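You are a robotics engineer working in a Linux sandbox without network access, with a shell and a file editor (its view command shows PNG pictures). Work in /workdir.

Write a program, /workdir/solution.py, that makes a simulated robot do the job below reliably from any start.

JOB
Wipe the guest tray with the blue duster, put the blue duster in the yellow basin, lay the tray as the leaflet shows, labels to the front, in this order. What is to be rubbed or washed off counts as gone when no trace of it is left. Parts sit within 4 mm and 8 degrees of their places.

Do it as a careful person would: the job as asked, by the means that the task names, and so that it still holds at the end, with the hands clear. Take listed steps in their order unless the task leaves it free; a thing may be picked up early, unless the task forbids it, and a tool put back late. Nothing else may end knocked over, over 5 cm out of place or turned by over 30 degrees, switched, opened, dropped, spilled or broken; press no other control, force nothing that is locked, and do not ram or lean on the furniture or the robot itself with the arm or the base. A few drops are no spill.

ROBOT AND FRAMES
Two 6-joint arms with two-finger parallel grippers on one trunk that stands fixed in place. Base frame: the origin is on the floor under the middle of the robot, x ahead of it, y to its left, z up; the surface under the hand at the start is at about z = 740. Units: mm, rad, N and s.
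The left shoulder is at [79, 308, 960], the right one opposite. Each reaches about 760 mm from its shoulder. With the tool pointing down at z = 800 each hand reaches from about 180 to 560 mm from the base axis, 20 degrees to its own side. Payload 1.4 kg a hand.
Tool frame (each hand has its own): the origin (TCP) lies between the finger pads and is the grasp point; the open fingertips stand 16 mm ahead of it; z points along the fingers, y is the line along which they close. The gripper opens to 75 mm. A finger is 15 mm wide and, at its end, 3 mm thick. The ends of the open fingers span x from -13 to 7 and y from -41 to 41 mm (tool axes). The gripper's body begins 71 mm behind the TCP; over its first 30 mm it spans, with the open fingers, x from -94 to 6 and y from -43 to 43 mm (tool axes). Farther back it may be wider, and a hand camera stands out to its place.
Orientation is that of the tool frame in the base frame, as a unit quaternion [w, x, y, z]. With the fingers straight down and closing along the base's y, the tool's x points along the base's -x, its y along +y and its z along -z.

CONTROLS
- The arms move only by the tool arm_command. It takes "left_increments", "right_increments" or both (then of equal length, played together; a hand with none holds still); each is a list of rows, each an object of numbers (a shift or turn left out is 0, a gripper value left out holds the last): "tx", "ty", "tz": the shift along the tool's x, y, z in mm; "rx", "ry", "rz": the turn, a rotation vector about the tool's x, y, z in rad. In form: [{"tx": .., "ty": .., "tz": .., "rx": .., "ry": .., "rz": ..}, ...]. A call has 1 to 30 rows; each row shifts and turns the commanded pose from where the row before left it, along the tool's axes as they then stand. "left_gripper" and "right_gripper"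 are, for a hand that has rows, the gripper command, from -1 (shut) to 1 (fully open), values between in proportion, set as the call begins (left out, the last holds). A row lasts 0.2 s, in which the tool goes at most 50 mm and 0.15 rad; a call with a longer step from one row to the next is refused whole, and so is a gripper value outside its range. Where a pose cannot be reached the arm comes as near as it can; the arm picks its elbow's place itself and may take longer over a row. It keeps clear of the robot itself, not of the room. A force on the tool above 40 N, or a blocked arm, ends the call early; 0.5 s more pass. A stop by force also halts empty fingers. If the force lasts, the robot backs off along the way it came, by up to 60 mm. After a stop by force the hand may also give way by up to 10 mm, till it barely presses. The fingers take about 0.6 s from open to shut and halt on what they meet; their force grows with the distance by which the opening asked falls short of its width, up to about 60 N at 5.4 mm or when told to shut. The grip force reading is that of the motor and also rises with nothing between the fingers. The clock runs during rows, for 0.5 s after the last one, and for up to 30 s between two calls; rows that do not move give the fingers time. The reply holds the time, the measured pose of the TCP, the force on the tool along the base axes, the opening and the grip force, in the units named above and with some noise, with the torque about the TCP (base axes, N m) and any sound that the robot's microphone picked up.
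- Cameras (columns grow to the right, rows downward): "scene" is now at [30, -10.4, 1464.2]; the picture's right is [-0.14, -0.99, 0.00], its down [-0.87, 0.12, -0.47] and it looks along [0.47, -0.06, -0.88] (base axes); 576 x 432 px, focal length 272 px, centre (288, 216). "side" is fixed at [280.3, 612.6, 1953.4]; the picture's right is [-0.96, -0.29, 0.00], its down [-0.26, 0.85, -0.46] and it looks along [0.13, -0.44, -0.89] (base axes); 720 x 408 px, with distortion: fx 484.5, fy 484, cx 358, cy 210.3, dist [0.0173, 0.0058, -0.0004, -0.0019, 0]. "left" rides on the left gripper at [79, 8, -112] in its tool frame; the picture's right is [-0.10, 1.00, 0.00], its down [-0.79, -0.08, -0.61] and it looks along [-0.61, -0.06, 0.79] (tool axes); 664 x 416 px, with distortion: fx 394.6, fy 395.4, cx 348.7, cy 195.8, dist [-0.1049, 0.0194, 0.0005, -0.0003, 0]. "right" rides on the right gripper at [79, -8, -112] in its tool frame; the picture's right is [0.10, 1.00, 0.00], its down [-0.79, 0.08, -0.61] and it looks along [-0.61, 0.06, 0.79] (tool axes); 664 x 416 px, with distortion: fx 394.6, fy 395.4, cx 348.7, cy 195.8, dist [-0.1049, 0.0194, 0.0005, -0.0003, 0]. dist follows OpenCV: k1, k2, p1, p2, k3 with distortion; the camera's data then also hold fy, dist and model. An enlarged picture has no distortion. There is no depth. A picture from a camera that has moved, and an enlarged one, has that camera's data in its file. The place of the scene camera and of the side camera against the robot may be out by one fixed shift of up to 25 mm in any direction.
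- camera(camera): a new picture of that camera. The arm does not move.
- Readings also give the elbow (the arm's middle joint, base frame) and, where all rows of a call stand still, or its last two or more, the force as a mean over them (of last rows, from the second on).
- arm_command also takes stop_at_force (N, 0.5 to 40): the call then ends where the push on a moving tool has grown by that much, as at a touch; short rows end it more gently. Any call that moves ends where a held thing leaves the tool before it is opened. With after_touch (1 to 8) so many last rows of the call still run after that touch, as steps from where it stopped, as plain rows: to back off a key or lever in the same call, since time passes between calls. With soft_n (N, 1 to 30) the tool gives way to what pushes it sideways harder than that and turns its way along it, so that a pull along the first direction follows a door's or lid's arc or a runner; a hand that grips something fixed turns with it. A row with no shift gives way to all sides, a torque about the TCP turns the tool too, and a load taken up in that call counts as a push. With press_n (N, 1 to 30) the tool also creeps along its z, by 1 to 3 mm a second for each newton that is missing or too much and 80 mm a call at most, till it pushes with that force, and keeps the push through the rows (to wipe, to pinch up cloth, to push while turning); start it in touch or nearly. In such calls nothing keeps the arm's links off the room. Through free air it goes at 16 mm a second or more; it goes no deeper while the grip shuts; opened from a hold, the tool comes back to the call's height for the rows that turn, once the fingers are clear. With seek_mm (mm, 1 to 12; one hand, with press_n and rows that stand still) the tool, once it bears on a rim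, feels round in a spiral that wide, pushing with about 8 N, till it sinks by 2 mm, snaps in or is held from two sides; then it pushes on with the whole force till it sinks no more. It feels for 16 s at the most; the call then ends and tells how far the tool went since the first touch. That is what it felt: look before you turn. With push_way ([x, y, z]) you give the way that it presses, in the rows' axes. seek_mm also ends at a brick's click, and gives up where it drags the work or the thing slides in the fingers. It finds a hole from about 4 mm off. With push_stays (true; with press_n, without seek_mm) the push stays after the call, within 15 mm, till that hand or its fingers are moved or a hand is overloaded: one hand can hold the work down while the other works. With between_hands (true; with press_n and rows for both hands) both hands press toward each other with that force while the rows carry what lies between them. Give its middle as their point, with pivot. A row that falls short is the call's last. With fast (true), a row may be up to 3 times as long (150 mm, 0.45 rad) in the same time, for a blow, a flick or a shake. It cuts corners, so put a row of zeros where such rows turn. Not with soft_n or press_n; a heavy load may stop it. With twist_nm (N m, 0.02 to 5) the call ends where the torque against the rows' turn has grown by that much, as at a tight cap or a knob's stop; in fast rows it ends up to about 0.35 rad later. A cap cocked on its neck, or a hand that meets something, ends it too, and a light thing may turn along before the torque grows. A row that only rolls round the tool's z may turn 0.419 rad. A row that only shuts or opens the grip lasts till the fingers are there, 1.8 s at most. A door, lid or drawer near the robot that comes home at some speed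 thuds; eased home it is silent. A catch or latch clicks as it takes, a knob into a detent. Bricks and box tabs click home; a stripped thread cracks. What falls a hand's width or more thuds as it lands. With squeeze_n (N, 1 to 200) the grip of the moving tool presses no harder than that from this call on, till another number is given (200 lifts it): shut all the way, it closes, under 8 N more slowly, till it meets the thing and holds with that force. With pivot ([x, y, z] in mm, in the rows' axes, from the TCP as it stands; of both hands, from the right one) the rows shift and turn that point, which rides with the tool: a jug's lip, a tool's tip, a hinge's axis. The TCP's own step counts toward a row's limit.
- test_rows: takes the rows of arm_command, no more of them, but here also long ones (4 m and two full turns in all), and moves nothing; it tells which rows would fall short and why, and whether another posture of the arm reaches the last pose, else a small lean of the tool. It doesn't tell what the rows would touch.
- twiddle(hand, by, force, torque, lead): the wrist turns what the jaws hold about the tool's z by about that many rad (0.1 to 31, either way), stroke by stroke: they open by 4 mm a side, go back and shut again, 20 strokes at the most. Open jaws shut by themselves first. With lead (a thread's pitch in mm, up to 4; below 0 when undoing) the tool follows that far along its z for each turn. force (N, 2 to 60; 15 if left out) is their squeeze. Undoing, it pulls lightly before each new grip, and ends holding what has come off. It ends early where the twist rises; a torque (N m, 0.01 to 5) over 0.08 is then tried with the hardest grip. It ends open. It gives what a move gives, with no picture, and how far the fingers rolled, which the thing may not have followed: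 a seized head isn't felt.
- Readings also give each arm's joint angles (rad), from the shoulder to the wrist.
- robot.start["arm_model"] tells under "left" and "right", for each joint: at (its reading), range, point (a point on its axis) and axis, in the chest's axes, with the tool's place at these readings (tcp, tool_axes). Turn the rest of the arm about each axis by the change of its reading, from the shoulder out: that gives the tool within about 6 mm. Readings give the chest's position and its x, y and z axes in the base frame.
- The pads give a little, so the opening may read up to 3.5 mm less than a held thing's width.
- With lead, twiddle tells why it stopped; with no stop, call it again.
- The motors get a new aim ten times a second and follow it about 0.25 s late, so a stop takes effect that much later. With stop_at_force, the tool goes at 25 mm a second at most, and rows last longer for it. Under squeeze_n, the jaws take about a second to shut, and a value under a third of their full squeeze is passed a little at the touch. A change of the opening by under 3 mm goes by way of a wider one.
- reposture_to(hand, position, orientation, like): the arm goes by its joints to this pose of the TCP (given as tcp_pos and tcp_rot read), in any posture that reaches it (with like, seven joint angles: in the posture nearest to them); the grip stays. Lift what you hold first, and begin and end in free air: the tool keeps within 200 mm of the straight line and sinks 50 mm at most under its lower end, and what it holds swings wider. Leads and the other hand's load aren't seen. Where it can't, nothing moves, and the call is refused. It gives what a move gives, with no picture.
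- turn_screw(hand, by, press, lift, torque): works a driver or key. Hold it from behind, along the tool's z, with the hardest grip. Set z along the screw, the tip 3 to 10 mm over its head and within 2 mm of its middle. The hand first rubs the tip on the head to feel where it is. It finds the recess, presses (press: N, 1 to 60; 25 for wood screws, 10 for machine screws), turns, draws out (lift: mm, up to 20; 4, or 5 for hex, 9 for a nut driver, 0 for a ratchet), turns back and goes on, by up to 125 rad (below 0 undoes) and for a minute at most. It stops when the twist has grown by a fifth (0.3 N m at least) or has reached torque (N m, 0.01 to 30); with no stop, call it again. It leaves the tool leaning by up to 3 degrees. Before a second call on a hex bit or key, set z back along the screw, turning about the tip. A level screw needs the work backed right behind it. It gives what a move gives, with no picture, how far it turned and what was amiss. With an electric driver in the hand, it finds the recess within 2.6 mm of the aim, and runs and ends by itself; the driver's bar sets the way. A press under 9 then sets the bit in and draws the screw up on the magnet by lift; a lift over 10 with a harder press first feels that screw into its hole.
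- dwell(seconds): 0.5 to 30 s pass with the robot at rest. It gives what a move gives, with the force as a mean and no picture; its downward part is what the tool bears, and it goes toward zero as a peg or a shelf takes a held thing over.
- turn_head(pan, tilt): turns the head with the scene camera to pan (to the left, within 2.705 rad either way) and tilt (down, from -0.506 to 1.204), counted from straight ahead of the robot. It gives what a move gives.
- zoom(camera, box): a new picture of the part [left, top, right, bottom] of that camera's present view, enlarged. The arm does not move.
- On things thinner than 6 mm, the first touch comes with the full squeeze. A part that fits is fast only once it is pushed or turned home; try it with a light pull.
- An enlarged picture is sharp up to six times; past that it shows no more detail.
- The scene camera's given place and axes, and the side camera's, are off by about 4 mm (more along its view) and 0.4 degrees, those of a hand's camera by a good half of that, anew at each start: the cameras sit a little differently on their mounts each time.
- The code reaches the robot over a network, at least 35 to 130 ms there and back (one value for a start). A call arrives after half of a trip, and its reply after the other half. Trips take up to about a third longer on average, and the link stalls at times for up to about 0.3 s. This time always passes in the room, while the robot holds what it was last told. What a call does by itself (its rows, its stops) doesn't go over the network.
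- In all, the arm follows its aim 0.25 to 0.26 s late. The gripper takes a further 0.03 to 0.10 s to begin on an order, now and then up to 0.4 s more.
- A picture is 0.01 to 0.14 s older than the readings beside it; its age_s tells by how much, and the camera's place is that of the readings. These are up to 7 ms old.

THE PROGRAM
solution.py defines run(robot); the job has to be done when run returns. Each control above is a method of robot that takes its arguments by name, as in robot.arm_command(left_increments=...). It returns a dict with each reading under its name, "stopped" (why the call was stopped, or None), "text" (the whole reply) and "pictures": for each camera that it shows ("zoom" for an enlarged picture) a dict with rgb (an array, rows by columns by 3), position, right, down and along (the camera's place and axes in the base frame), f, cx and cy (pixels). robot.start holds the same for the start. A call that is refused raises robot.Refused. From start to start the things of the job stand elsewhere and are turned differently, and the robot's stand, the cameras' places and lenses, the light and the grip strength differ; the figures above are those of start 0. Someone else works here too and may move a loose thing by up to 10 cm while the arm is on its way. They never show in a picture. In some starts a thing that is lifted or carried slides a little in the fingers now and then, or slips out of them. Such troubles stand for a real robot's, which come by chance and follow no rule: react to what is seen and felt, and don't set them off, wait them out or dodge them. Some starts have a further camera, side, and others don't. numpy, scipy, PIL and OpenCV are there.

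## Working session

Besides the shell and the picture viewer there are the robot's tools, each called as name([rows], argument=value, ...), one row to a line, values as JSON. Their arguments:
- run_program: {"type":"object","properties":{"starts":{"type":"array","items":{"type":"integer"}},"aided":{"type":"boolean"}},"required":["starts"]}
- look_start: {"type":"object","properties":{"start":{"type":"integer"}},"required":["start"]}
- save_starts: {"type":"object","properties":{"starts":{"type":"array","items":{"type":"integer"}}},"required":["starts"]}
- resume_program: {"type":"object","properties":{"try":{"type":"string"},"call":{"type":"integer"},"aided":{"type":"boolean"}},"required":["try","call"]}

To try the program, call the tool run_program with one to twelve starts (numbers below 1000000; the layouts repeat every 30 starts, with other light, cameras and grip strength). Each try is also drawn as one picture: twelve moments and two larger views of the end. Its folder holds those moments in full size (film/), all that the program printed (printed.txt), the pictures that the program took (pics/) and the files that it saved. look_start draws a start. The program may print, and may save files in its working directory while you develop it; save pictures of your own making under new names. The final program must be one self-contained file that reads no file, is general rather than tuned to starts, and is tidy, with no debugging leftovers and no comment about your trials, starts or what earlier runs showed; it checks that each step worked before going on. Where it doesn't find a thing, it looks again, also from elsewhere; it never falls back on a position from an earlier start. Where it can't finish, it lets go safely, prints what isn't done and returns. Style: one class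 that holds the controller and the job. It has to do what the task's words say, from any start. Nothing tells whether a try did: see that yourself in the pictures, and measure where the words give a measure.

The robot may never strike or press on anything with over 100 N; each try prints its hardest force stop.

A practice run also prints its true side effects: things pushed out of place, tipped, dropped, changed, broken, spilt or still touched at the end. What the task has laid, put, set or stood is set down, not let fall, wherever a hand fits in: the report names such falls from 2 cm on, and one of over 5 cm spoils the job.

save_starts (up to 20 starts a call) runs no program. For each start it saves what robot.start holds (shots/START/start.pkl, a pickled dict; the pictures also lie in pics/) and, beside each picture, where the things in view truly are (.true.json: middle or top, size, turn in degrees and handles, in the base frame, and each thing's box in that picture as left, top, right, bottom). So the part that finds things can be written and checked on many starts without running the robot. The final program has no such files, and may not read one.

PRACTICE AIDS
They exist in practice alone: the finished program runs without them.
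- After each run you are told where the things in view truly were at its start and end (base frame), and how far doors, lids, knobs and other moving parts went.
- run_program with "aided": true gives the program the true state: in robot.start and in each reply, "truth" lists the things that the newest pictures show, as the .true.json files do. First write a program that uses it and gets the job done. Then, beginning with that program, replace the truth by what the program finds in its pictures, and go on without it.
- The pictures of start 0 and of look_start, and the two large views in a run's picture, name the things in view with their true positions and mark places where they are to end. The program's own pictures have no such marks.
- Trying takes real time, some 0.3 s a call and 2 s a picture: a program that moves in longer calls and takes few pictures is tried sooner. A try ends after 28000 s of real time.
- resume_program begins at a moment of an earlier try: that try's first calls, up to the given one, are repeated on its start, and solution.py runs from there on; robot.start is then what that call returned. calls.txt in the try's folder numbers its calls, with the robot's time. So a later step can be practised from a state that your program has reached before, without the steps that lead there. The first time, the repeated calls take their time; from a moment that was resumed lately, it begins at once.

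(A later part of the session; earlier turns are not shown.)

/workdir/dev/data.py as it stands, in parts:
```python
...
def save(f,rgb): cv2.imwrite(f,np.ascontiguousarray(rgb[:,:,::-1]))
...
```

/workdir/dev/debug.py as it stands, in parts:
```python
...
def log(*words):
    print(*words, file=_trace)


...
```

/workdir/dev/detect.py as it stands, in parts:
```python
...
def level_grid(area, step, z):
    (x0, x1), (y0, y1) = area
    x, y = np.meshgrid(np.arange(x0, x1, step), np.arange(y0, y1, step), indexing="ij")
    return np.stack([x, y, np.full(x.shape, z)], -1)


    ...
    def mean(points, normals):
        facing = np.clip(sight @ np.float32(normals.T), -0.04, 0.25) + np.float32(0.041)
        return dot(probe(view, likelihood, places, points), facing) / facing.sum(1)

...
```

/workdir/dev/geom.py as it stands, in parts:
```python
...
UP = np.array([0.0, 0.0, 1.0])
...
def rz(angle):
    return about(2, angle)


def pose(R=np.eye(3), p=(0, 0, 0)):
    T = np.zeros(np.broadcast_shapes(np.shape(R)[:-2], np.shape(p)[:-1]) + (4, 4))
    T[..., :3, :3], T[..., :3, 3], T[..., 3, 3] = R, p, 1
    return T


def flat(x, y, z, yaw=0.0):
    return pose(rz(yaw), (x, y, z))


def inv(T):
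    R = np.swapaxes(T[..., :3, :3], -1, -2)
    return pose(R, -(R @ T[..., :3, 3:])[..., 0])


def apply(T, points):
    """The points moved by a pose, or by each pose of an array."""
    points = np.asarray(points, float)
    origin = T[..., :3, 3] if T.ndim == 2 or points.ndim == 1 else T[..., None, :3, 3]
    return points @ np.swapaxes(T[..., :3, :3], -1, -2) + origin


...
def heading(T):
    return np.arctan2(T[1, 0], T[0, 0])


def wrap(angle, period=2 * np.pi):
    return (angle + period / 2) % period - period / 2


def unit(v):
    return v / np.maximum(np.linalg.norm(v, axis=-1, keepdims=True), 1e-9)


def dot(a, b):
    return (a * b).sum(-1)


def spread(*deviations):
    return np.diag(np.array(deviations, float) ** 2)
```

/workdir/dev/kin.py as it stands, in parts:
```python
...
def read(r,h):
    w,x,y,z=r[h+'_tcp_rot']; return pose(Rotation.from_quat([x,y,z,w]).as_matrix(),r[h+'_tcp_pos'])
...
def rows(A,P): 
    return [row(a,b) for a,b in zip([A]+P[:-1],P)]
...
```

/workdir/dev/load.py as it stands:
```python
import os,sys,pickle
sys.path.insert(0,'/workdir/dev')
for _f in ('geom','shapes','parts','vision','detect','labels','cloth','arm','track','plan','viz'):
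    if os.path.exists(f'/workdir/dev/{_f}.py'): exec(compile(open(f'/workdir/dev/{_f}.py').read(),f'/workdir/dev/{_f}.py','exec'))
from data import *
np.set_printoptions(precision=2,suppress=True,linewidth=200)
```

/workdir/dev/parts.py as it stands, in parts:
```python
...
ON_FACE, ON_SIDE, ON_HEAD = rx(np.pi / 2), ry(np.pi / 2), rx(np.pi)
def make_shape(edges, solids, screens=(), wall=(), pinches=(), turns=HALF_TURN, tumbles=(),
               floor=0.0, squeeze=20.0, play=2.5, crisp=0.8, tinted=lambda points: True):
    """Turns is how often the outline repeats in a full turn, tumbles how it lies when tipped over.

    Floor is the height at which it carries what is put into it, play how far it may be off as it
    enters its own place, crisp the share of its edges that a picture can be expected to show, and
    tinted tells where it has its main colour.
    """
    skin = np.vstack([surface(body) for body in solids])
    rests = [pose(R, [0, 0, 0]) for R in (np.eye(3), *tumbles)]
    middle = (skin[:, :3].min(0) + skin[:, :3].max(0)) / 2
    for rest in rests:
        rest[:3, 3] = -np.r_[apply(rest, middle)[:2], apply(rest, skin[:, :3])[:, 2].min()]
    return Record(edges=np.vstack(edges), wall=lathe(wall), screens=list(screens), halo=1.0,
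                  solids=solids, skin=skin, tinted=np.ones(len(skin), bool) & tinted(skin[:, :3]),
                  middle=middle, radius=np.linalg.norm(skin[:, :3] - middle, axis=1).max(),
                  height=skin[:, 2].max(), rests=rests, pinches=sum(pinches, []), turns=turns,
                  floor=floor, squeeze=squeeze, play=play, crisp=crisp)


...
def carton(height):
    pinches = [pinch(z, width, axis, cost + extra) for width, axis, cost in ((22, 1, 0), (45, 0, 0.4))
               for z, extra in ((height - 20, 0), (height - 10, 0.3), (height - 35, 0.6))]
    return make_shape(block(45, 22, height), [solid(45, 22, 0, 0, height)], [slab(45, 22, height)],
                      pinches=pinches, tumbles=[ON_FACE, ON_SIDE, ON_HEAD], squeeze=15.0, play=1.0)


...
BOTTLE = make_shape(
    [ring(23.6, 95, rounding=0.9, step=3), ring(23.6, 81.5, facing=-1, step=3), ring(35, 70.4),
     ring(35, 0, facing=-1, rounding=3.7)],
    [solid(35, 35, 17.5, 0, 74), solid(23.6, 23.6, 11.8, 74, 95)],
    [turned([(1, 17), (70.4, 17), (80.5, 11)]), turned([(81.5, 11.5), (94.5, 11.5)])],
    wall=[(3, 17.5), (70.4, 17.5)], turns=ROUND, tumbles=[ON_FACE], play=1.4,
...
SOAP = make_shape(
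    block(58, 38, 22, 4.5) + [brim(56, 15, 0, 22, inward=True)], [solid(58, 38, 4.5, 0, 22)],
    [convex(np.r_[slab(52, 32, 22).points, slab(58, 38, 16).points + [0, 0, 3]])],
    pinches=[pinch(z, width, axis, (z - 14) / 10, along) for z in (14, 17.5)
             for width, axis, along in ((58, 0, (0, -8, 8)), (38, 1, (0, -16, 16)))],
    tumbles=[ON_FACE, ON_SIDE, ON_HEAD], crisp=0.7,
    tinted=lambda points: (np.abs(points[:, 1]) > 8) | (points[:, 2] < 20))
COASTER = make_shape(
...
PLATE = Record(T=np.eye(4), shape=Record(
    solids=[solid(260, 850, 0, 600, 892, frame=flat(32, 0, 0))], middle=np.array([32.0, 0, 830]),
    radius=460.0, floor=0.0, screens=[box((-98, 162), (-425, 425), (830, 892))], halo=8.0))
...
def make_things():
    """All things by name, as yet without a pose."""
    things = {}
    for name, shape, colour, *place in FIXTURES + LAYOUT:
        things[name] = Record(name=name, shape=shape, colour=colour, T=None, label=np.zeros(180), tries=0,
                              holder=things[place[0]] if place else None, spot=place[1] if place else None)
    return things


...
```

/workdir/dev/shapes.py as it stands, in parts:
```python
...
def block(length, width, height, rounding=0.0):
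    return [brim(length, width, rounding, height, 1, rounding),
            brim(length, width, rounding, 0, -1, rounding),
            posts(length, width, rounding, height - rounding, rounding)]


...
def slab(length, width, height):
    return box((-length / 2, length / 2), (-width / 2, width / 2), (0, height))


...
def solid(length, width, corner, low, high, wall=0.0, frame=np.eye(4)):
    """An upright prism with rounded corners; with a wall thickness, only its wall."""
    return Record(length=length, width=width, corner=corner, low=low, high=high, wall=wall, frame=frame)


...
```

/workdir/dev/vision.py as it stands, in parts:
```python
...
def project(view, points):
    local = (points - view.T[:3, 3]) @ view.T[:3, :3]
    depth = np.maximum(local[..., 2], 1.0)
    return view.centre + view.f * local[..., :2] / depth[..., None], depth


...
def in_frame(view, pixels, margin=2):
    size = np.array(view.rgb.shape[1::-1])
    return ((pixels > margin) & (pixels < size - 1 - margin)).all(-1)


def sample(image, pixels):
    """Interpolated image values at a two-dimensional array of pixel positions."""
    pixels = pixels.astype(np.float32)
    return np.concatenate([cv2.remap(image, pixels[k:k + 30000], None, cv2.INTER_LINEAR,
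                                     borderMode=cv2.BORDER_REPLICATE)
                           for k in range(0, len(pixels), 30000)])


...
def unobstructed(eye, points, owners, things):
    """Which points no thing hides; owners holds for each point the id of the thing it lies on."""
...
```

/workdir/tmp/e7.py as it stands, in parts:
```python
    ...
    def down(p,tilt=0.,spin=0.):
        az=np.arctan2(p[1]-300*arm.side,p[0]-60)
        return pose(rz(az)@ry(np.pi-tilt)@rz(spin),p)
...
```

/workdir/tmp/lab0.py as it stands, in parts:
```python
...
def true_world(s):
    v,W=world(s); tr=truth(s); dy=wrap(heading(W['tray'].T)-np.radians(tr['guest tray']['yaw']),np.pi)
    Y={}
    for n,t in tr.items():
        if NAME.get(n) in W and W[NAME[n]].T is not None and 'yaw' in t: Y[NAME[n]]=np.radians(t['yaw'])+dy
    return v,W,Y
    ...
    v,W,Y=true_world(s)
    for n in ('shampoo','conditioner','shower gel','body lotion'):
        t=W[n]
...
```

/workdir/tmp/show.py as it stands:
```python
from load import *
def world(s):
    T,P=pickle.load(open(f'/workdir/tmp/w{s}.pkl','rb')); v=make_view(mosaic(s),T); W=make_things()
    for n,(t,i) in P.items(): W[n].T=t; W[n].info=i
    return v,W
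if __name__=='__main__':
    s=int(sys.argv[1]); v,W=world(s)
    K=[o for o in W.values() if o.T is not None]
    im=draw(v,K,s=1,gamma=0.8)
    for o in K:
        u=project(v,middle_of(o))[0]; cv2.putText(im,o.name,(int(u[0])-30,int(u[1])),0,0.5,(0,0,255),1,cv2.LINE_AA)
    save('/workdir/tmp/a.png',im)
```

View /workdir/tmp/a.png

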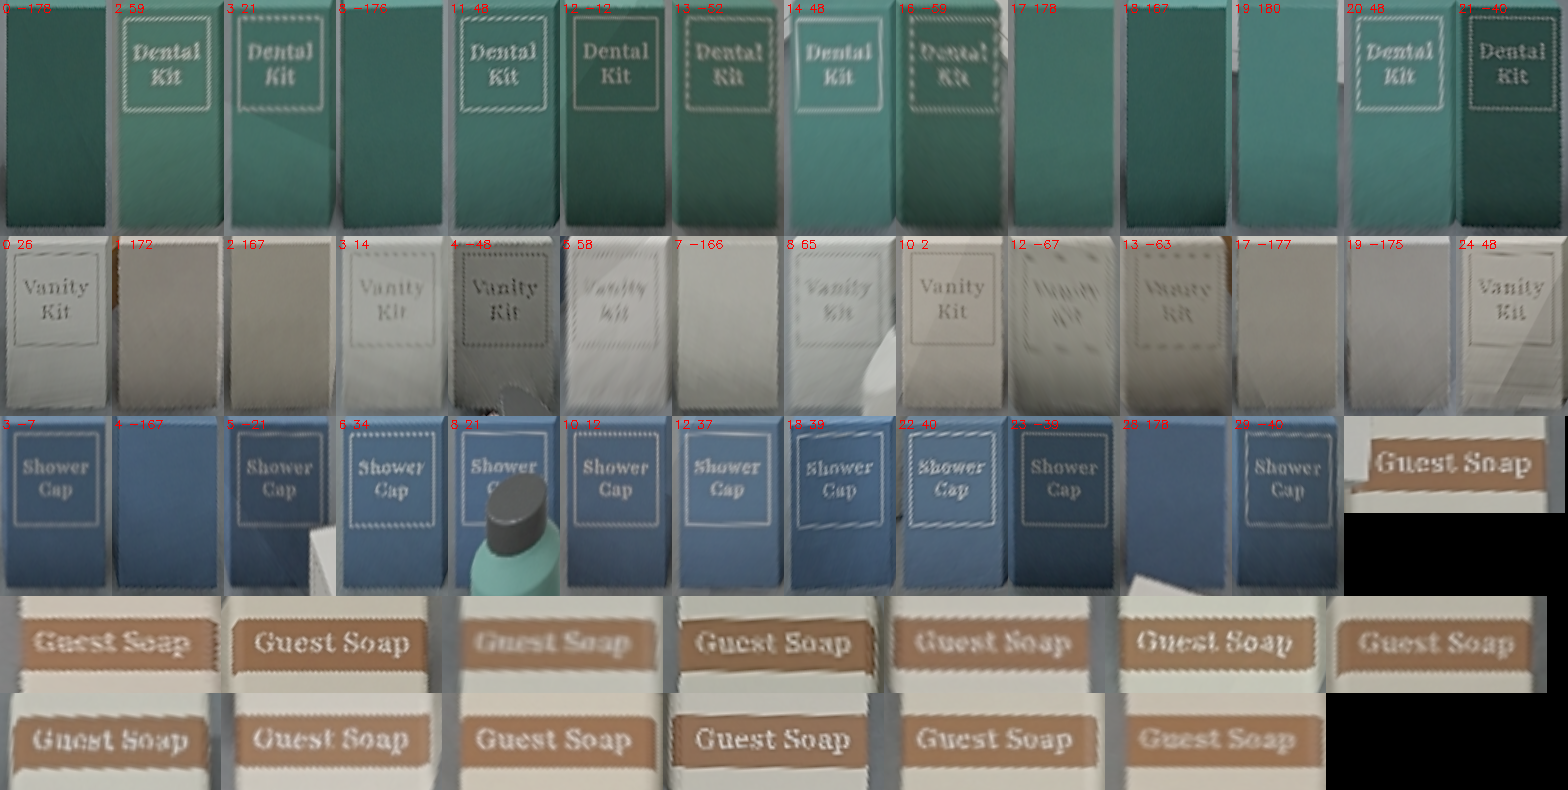

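```bash
cd /workdir && cat > tmp/lab2.py <<'E'
from lab0 import *
# statistics of chroma differences on bottles, average soap picture
A={n:[] for n in ('shampoo','conditioner','shower gel','body lotion')}; S=[]
for s in range(30):
    v,W,Y=true_world(s)
    for n in A:
        if n not in Y: continue
        t=W[n]; T=flat(*t.T[:3,3],Y[n]); e=apply(inv(T),v.T[:3,3]); off=wrap(np.arctan2(e[1],e[0])+np.pi/2)
        a,z=np.meshgrid(np.radians(np.arange(-179,180,2.)),np.arange(16,70,1.))
        P=np.stack([17.5*np.sin(a),-17.5*np.cos(a),z],-1)
        L=np.log(sample(v.smooth,project(v,apply(T,P.reshape(-1,3)).reshape(P.shape))[0])+4)
        C=np.dstack([L[...,0]-L[...,1],L[...,2]-L[...,1],L[...,1]])
        d=C[(z[:,0]>30)&(z[:,0]<56)].mean(0)-C[((z[:,0]>19)&(z[:,0]<25))|((z[:,0]>61)&(z[:,0]<67))].mean(0)
        ok=np.abs(wrap(a[0]-off))<1.0
        A[n].append((d[ok&(np.abs(a[0])<1.15)],d[ok&(np.abs(a[0])>1.32)]))
    if 'soap' in Y:
        t=W['soap']; T=flat(*t.T[:3,3],Y['soap']+wrap(heading(t.T)-Y['soap'],np.pi))
        x,y=np.meshgrid(np.arange(-31.875,32,0.25),np.arange(11.875,-12,-0.25)); P=np.stack([x,y,np.full(x.shape,22)],-1)
        S.append(np.log(sample(v.rgb,project(v,apply(T,P.reshape(-1,3)).reshape(P.shape))[0])[...,2]+4))
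for n in A:
    for k in (0,1):
        d=np.vstack([x[k] for x in A[n]]); print(n,'in' if k==0 else 'out',np.percentile(d,[5,25,50,75,95],axis=0).T.round(3).tolist())
ref=S[2]; M=[]; sh=[]
for it in range(2):
  M=[]; sh=[]
  for im in S:
    r=cv2.matchTemplate(im,ref[16:-16,24:-24],cv2.TM_CCOEFF_NORMED); j,i=np.unravel_index(r.argmax(),r.shape); sh.append((j-16,i-24))
    M.append(np.roll(im-im[30:66,30:-30].mean(),(16-j,24-i),(0,1)))
  m=np.median(sh,0).astype(int); ref=np.roll(np.median(M,0),m,(0,1)).astype('f4')
print(np.array(sh).T/4)
np.save('/workdir/tmp/soapref.npy',ref)
im=np.clip(128+ref*130,0,255).astype('u1'); 
pad=np.zeros((120,700),'u1'); cv2.putText(pad,'Guest Soap',(10,70),cv2.FONT_HERSHEY_COMPLEX,2,255,5,cv2.LINE_AA); x,y,w,h=cv2.boundingRect(pad)
t=np.zeros_like(im); t[30:68,38:218]=cv2.resize(pad[y:y+h,x:x+w],(180,38),interpolation=cv2.INTER_AREA)
save('/workdir/tmp/a.png',np.dstack([cv2.resize(np.vstack([im,t]),None,fx=4,fy=4)]*3)); print(cv2.__version__)
E
./py ../tmp/lab2.py 2>&1 | tail -16
```

```text
shampoo in [[-0.284, -0.267, -0.255, -0.236, -0.209], [0.535, 0.704, 0.8, 0.862, 0.922], [0.24, 0.284, 0.318, 0.365, 0.425]]
shampoo out [[-0.015, -0.006, -0.003, 0.004, 0.015], [-0.073, -0.029, -0.006, 0.016, 0.043], [0.005, 0.035, 0.048, 0.063, 0.089]]
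conditioner in [[-0.024, -0.019, -0.015, -0.011, -0.003], [0.024, 0.036, 0.043, 0.049, 0.058], [-0.039, 0.003, 0.034, 0.072, 0.114]]
conditioner out [[-0.008, -0.003, -0.001, 0.002, 0.007], [-0.006, -0.002, 0.001, 0.003, 0.009], [0.006, 0.027, 0.038, 0.053, 0.091]]
shower gel in [[0.315, 0.38, 0.409, 0.423, 0.437], [0.041, 0.058, 0.066, 0.072, 0.082], [0.205, 0.257, 0.294, 0.328, 0.377]]
shower gel out [[-0.023, -0.011, -0.003, 0.003, 0.02], [-0.012, -0.004, -0.0, 0.003, 0.009], [-0.076, 0.037, 0.048, 0.06, 0.095]]
body lotion in [[-0.27, -0.259, -0.246, -0.229, -0.127], [-0.016, -0.004, 0.003, 0.008, 0.013], [0.127, 0.27, 0.314, 0.361, 0.41]]
body lotion out [[-0.011, -0.005, -0.002, 0.004, 0.017], [-0.007, -0.003, -0.0, 0.003, 0.008], [0.004, 0.026, 0.04, 0.055, 0.084]]
[[ 0.   -0.25  0.   -0.25  0.   -0.25 -0.25  0.    0.   -0.25  0.   -0.25 -0.25 -0.25  0.   -0.25 -0.25 -0.5   0.   -0.25  0.    0.25  0.    0.    0.   -0.25 -0.25 -0.25 -0.25  0.  ]
 [-0.5   0.25  0.    0.   -0.25 -0.5  -0.25  0.   -0.25 -0.25  0.25 -0.5   0.    0.5   0.   -0.5   0.   -0.25  0.   -0.25 -0.5   0.25  0.   -0.5   0.   -0.25  0.   -0.5   0.   -0.75]]
4.12.0
```

View /workdir/tmp/a.png

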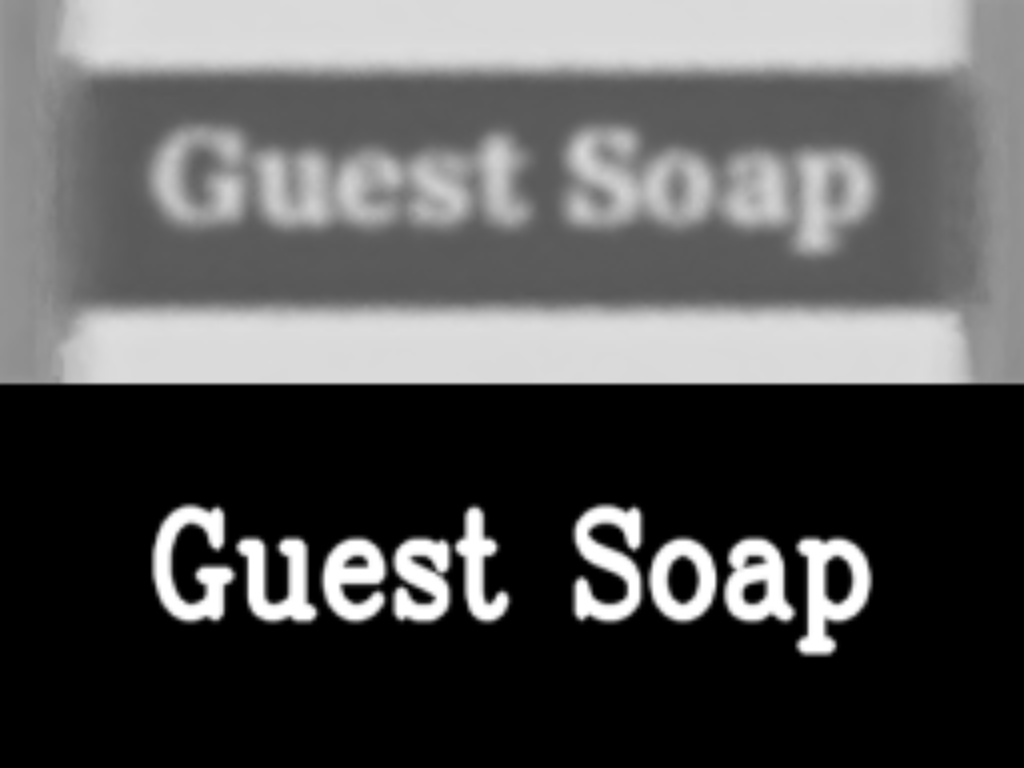

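```bash
cd /workdir && cat > dev/labels.py <<'E'


# ---------------------------------------------------------------- labels
# A labelled thing keeps a score for each way in which its label may sit: the first row for even
# turns about its z, the second for the same with the thing upside down.

LABEL_HALF_ANGLE = np.radians(70.5)
LABEL_TINTS = {"yellow": (-0.255, 0.8), "white": (-0.015, 0.043), "green": (0.41, 0.066), "pink": (-0.246, 0.0)}


def label_angles(thing):
    return np.arange(thing.label.shape[1]) * 2 * np.pi / thing.label.shape[1]


def overturned(shape):
    return pose(ON_HEAD, (0, 0, 2 * shape.middle[2]))


def seen_surface(view, thing, T, points, normals, screens):
    """Logarithms of the colours on a grid of surface points, and how squarely each is seen."""
    world = apply(T, points.reshape(-1, 3))
    pixels, eye = project(view, world)[0], view.T[:3, 3]
    facing = dot(normals.reshape(-1, 3) @ T[:3, :3].T, unit(eye - world))
    shown = (facing > 0.18) & in_frame(view, pixels)
    if shown.any():
        shown[shown] = unobstructed(eye, world[shown], np.full(shown.sum(), id(thing)), screens)
    grid = points.shape[:2]
    return np.log(sample(view.rgb, pixels.reshape(grid + (2,))) + 4), (facing * shown).reshape(grid)


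def wrapper_scores(view, thing, screens):
    """Scores for the turns of a bottle's label, which is paler than the bottle above and below it."""
    angles, heights = label_angles(thing), np.r_[20:26, 31:56, 61:68]
    normals = np.broadcast_to(-rz(angles)[:, :, 1], (len(heights), len(angles), 3))
    logs, facing = seen_surface(view, thing, thing.T, 17.5 * normals + heights[:, None, None] * UP, normals, screens)
    tint = np.array(LABEL_TINTS[thing.colour])
    pale = (logs[..., [0, 2]] - logs[..., 1:2]) @ tint / (tint @ tint)
    label, body = ((facing > 0) & rows[:, None] for rows in (np.abs(heights - 43) < 15, np.abs(heights - 43) > 15))
    step = (pale * label).sum(0) / (label.sum(0) + 1e-6) - (pale * body).sum(0) / (body.sum(0) + 1e-6)
    towards = unit(apply(inv(thing.T), view.T[:3, 3]) * [1, 1, 0])
    weights = np.clip(1.5 * normals[0] @ towards - 0.4, 0, 1) * np.minimum(label.sum(0) / 12, 1) * (body.sum(0) > 3)
    covered = np.abs(wrap(angles - angles[:, None])) < LABEL_HALF_ANGLE
    return np.array([covered @ (weights * np.clip(3 * step - 1.5, -1, 1)), np.zeros(len(angles))])


def print_score(view, thing, T, screens):
    """How well the picture shows the print of a carton or the soap, were the thing turned to T."""
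    face = thing.shape.face
    points = level_grid(np.c_[-face.half, face.half], 0.5, 0)
    logs, facing = seen_surface(view, thing, T @ face.frame, points, np.broadcast_to(UP, points.shape), screens)
    shown = cv2.erode(np.float32(facing > 0), np.ones((5, 5)))
    if shown.mean() < 0.3:
        return 0.0

    def detail(image):
        blurred = [cv2.GaussianBlur(np.float32(image * shown), (0, 0), size) / (cv2.GaussianBlur(shown, (0, 0), size) + 1e-4)
                   for size in (1.2, 6)]
        return (blurred[0] - blurred[1]) * shown

    ink = sum((points[..., 0] > x0) & (points[..., 0] < x1) & (points[..., 1] > y0) & (points[..., 1] < y1)
              for x0, x1, y0, y1 in face.boxes) * (-1 if thing.colour == "white" and thing.shape is not SOAP else 1)
    seen, wanted = np.pad(detail(logs.mean(-1)), 4), detail(ink)
    match = cv2.matchTemplate(seen, wanted, cv2.TM_CCORR).max() / np.linalg.norm(wanted)
    likeness = match / np.sqrt((seen ** 2).sum() + 0.004 ** 2 * shown.sum())
    return 40 * (likeness - 0.3) * shown.mean() * min(2.5 * facing.max(), 1)


def read_label(view, thing, screens):
    """Adds what the picture shows of a thing's label to what is known, the older counting less."""
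    if thing.shape is BOTTLE:
        scores = wrapper_scores(view, thing, screens)
    elif thing.shape.face:
        scores = np.array([[print_score(view, thing, thing.T @ flip @ pose(rz(angle)), screens)
                            for angle in label_angles(thing)] for flip in (np.eye(4), overturned(thing.shape))])
    else:
        return
    thing.label = scores + thing.label * (1 - min(np.ptp(scores) / 40, 0.3))


def settle_label(thing):
    """Turns the pose of a standing box upside down if its label says so."""
    if thing.shape.face and thing.label[1].max() > thing.label[0].max() + 3:
        thing.T, thing.label = thing.T @ overturned(thing.shape), thing.label[::-1].copy()


def label_guess(thing):
    """The likeliest turn of the label about the thing's z, and its spread."""
    weights = np.exp(thing.label[0] - thing.label[0].max())
    mean = weights @ np.exp(1j * label_angles(thing)) / weights.sum()
    return np.angle(mean), np.sqrt(max(2 - 2 * abs(mean), 0))


def label_known(thing):
    return thing.label is None or label_guess(thing)[1] < (0.09 if thing.shape is BOTTLE else 0.4)


def label_turns(thing):
    """The turns from its home pose in which a thing would be as the leaflet shows, for all that is known."""
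    if thing.label is not None and label_guess(thing)[1] < 1.0:
        return np.array([-label_guess(thing)[0]])
    return np.arange(thing.shape.turns) * 2 * np.pi / thing.shape.turns


def forget(thing):
    """Gives up a thing's pose, and with it what was known of its label."""
    thing.T = None
    thing.label = np.zeros((2, 180)) if thing.shape is BOTTLE else np.zeros((2, 2)) if thing.shape.face else None
E
python3 - <<'E'
import re
p='/workdir/dev/parts.py'; s=open(p).read()
s=s.replace('''floor=0.0, squeeze=20.0, play=2.5, crisp=0.8, tinted=lambda points: True):''','''floor=0.0, squeeze=20.0, play=2.5, crisp=0.8, tinted=lambda points: True, face=None):''')
s=s.replace('''enters its own place, crisp the share of its edges that a picture can be expected to show, and
    tinted tells where it has its main colour.''','''enters its own place, crisp the share of its edges that a picture can be expected to show,
    tinted tells where it has its main colour, and face holds the lines of its flat label as boxes.''')
s=s.replace("floor=floor, squeeze=squeeze, play=play, crisp=crisp)","floor=floor, squeeze=squeeze, play=play, crisp=crisp, face=face)")
s=s.replace('''    return make_shape(block(45, 22, height), [solid(45, 22, 0, 0, height)], [slab(45, 22, height)],
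                      pinches=pinches, tumbles=[ON_FACE, ON_SIDE, ON_HEAD], squeeze=15.0, play=1.0)''','''    face = Record(frame=pose(ON_FACE, (0, -11, height - 25)), half=np.array([17.0, 17.0]),
                  boxes=[(-14.5, 14.5, 3.0, 8.0), (-6.5, 6.5, -8.7, -3.2)])
    return make_shape(block(45, 22, height), [solid(45, 22, 0, 0, height)], [slab(45, 22, height)],
                      pinches=pinches, tumbles=[ON_FACE, ON_SIDE, ON_HEAD], squeeze=15.0, play=1.0, face=face)''')
s=s.replace('''    tinted=lambda points: (np.abs(points[:, 1]) > 8) | (points[:, 2] < 20))''','''    tinted=lambda points: (np.abs(points[:, 1]) > 8) | (points[:, 2] < 20),
    face=Record(frame=flat(0, 0, 22), half=np.array([25.0, 5.5]),
                boxes=[(-22.5, -16.6, -2.2, 4), (-16, -2.4, -2.2, 2.7), (-2, 1, -2.2, 3.6), (3.3, 7.7, -2.2, 4),
                       (8, 22.7, -2.2, 2.7), (17.7, 20.2, -3.8, -2.2)]))''')
s=s.replace('''        things[name] = Record(name=name, shape=shape, colour=colour, T=None, label=np.zeros(180), tries=0,
                              holder=things[place[0]] if place else None, spot=place[1] if place else None)
''','''        things[name] = Record(name=name, shape=shape, colour=colour, tries=0,
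                              holder=things[place[0]] if place else None, spot=place[1] if place else None)
        forget(things[name])
''')
open(p,'w').write(s)
E
cat > tmp/lab3.py <<'E'
from lab0 import *
R={}
for s in range(30):
    v,W,Y=true_world(s); K=[t for t in W.values() if t.T is not None]
    for t in K:
        if t.label is None or t.name not in Y: continue
        t0=time.time(); read_label(v,t,K+[PLATE]); dt=time.time()-t0
        true=wrap(Y[t.name]-heading(t.T)); g,sp=label_guess(t)
        e=apply(inv(flat(*t.T[:3,3],Y[t.name])),v.T[:3,3]); off=np.degrees(wrap(np.arctan2(e[1],e[0])+np.pi/2))
        if t.shape is BOTTLE: R.setdefault(t.name,[]).append((abs(off),'%d:%.0f/%.0f'%(off,np.degrees(wrap(g-true)),np.degrees(sp))))
        else:
            k=int(abs(true)>1.5); R.setdefault(t.name,[]).append((abs(off),'%d:%.0f/%.0f/%.0f'%(off,t.label[0,k],t.label[0,1-k],t.label[1].max())))
for n in R: print(n,' '.join(x[1] for x in sorted(R[n])))
print(dt)
E
./py ../tmp/lab3.py
```

```text
vanity kit 2:13/0/0 13:13/0/0 24:11/0/0 -45:11/0/0 47:11/0/0 -48:9/0/0 -53:13/0/0 57:11/0/0 -62:10/0/0 64:12/0/0 -68:4/0/0 100:0/0/0 -103:0/0/0 104:0/0/0 -108:0/-2/0 115:0/-3/0 -127:0/-9/0 -130:0/-7/0 -136:0/-8/0 -147:0/-9/0 148:0/-8/0 -152:0/-10/0 160:0/-9/0 -162:0/-10/0 -166:0/-7/0 168:0/-11/0 173:0/-8/0 -173:0/-10/0 -176:0/-7/0
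shower cap -7:19/0/0 12:17/0/0 -20:17/0/0 21:11/0/0 33:17/0/0 36:18/0/0 37:15/0/0 -38:16/0/0 -39:16/0/0 39:16/0/0 78:0/0/0 93:0/0/0 94:0/0/0 -99:0/0/0 -112:0/-4/0 -113:0/-7/0 -123:0/-7/0 -127:0/-9/0 -133:0/-9/0 135:0/-9/0 142:0/-5/0 145:0/-8/0 -147:0/-6/0 -156:0/-10/0 160:0/-10/0 162:0/-10/0 -164:0/-7/0 164:0/-10/0 -167:0/-8/0 175:0/-11/0
dental kit -11:14/0/0 21:16/0/0 -39:13/0/0 46:16/0/0 47:14/0/0 47:19/0/0 -48:16/0/0 49:11/0/0 -50:15/0/0 -51:13/0/0 58:14/0/0 -59:11/0/0 -94:0/0/0 96:0/0/0 109:0/0/0 -109:0/-7/0 -112:0/-6/0 118:0/-8/0 126:0/-10/0 -129:0/-9/0 130:0/-10/0 141:0/-7/0 150:0/-10/0 -164:0/-7/0 167:0/-7/0 -173:0/-10/0 -178:0/-7/0 178:0/-10/0 179:0/-12/0
conditioner -12:-10/11 25:10/10 -26:-3/12 36:1/5 -39:-0/4 -56:-0/3 -56:1/3 -61:2/3 62:-0/3 -84:0/3 -101:1/4 -106:1/8 -107:0/6 -110:2/10 115:-6/20 119:-18/30 -121:10/28 -121:46/33 123:-39/35 -125:32/33 -131:46/28 -134:46/27 152:-28/27 -155:25/27 -156:24/27 157:-24/28 167:-13/27 169:-10/27 -173:6/27
shower gel -2:-3/8 9:3/11 -9:-9/11 -9:-7/9 11:7/9 -14:-9/11 15:5/10 21:5/9 -24:-5/10 -25:-3/8 34:0/4 -43:-1/3 -60:-1/3 63:1/3 70:-1/3 83:0/3 97:-1/3 107:-2/11 -124:51/31 -125:44/31 -128:46/29 131:-46/29 -133:78/47 142:-37/27 145:-34/32 149:-31/27 -165:14/27 -168:12/27 173:-7/27 175:-4/28
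shampoo -1:-16/14 -7:-9/10 9:1/10 18:5/9 18:4/10 22:5/8 30:-1/6 35:1/4 38:0/4 42:-1/4 -62:-2/3 -63:-1/3 81:2/3 91:1/3 92:1/3 94:1/3 -102:3/10 -108:2/13 118:-9/25 118:-10/26 123:-27/34 -138:41/27 -153:27/28 -153:26/27 167:-13/27 -168:11/27 179:-1/30 179:-1/27
body lotion 20:4/8 25:2/7 36:2/4 -45:-1/3 49:0/3 -50:-1/3 -55:1/3 59:1/3 60:-0/3 63:-0/4 66:0/3 -66:-0/3 84:0/3 -85:0/3 -89:0/3 93:-0/3 -94:1/3 -98:1/4 -99:1/4 -114:15/28 114:-19/31 119:-16/29 120:-34/34 -123:32/33 140:-40/27 141:-38/27 -155:24/27 -159:20/27 174:-5/27
soap 0:21/15/0 -4:23/19/0 4:21/16/0 9:23/17/0 25:22/16/0 -30:23/18/0 31:23/17/0 -33:24/18/0 -33:22/16/0 54:24/17/0 -69:23/18/0 -72:20/15/0 78:25/19/0 79:23/16/0 -84:24/18/0 87:24/16/0 -91:23/17/0 93:25/18/0 96:24/17/0 110:25/18/0 136:24/17/0 -136:21/14/0 -137:23/16/0 141:23/17/0 144:25/18/0 -149:25/18/0 155:22/15/0 -155:24/18/0 -156:25/18/0 163:24/17/0
0.007208585739135742
```

```bash
cd /workdir && python3 - <<'E'
p='/workdir/dev/labels.py'; s=open(p).read()
a=s.index('def wrapper_scores'); b=s.index('def print_score')
s=s[:a]+'''def wrapper_scores(view, thing, screens):
    """Scores for the turns of a bottle's label, by its ends or, seen from the front, by its lines."""
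    angles, heights = label_angles(thing), np.r_[20:26, 31:56, 61:68]
    normals = np.broadcast_to(-rz(angles)[:, :, 1], (len(heights), len(angles), 3))
    logs, facing = seen_surface(view, thing, thing.T, 17.5 * normals + heights[:, None, None] * UP, normals, screens)
    ahead = normals[0] @ unit(apply(inv(thing.T), view.T[:3, 3]) * [1, 1, 0])
    apart = np.abs(wrap(angles - angles[:, None]))

    def contrast(image, rows, others):
        """By column: how much higher the image is in some rows than in others, and a weight."""
        a, b = ((facing > 0) & np.isin(heights, chosen)[:, None] for chosen in (rows, others))
        step = (image * a).sum(0) / (a.sum(0) + 1e-6) - (image * b).sum(0) / (b.sum(0) + 1e-6)
        return step, np.clip(1.5 * ahead - 0.4, 0, 1) * (a.sum(0) > min(len(rows) - 1, 8)) * (b.sum(0) > 2)

    tint = np.array(LABEL_TINTS[thing.colour])
    pale, weights = contrast((logs[..., [0, 2]] - logs[..., 1:2]) @ tint / (tint @ tint), np.r_[31:56], np.r_[20:26, 61:68])
    scores = (apart < np.radians(70.5)) @ (weights * np.clip(3 * pale - 1.5, -1, 1))
    for rows, half_angle in LABEL_LINES if weights.sum() > 30 and pale @ weights > 0.8 * weights.sum() else ():
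        ink, shown = contrast(-logs.mean(-1), rows, [35, 36, 37, 45, 46])
        if (shown > 0).sum() > 55:
            ink = gaussian_filter1d(ink * (shown > 0), 1.5, mode="wrap")
            low, high = np.percentile(ink[shown > 0.2], [8, 85 - 25 * half_angle])
            scores += (apart < half_angle) @ (shown * np.clip((2 * ink - low - high) / (high - low + 0.01), -1, 1))
    return np.array([scores, np.zeros(len(angles))])


'''+s[b:]
s=s.replace("LABEL_HALF_ANGLE = np.radians(70.5)\n","LABEL_LINES = (([51, 52, 53, 54], 0.72), ([31, 32, 33], 0.37))\n")
open(p,'w').write(s)
E
./py ../tmp/lab3.py | sed -n 4,7p | cut -c1-150
```

```text
conditioner -12:-2/2 25:1/2 -26:-2/11 36:-0/2 -39:-0/1 -56:-0/3 -56:1/3 -61:2/3 62:-0/3 -84:0/3 -101:1/4 -106:1/8 -107:0/6 -110:2/10 115:-6/20 119:-18
shower gel -2:-1/1 9:-1/1 -9:-1/1 -9:-0/2 11:0/2 -14:-0/1 15:-6/13 21:-0/2 -24:-2/1 -25:-1/1 34:-1/2 -43:-1/3 -60:-1/3 63:1/3 70:-1/3 83:0/3 97:-1/3 1
shampoo -1:-16/14 -7:-1/2 9:-1/2 18:-1/2 18:-1/2 22:-1/2 30:-1/2 35:0/2 38:-0/2 42:-1/4 -62:-2/3 -63:-1/3 81:2/3 91:1/3 92:1/3 94:1/3 -102:3/10 -108:2
body lotion 20:-1/2 25:-1/2 36:-0/2 -45:-1/3 49:0/3 -50:-1/3 -55:1/3 59:1/3 60:-0/3 63:-0/3 66:0/3 -66:-0/3 84:0/3 -85:0/3 -89:0/3 93:-0/3 -94:1/3 -98
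```

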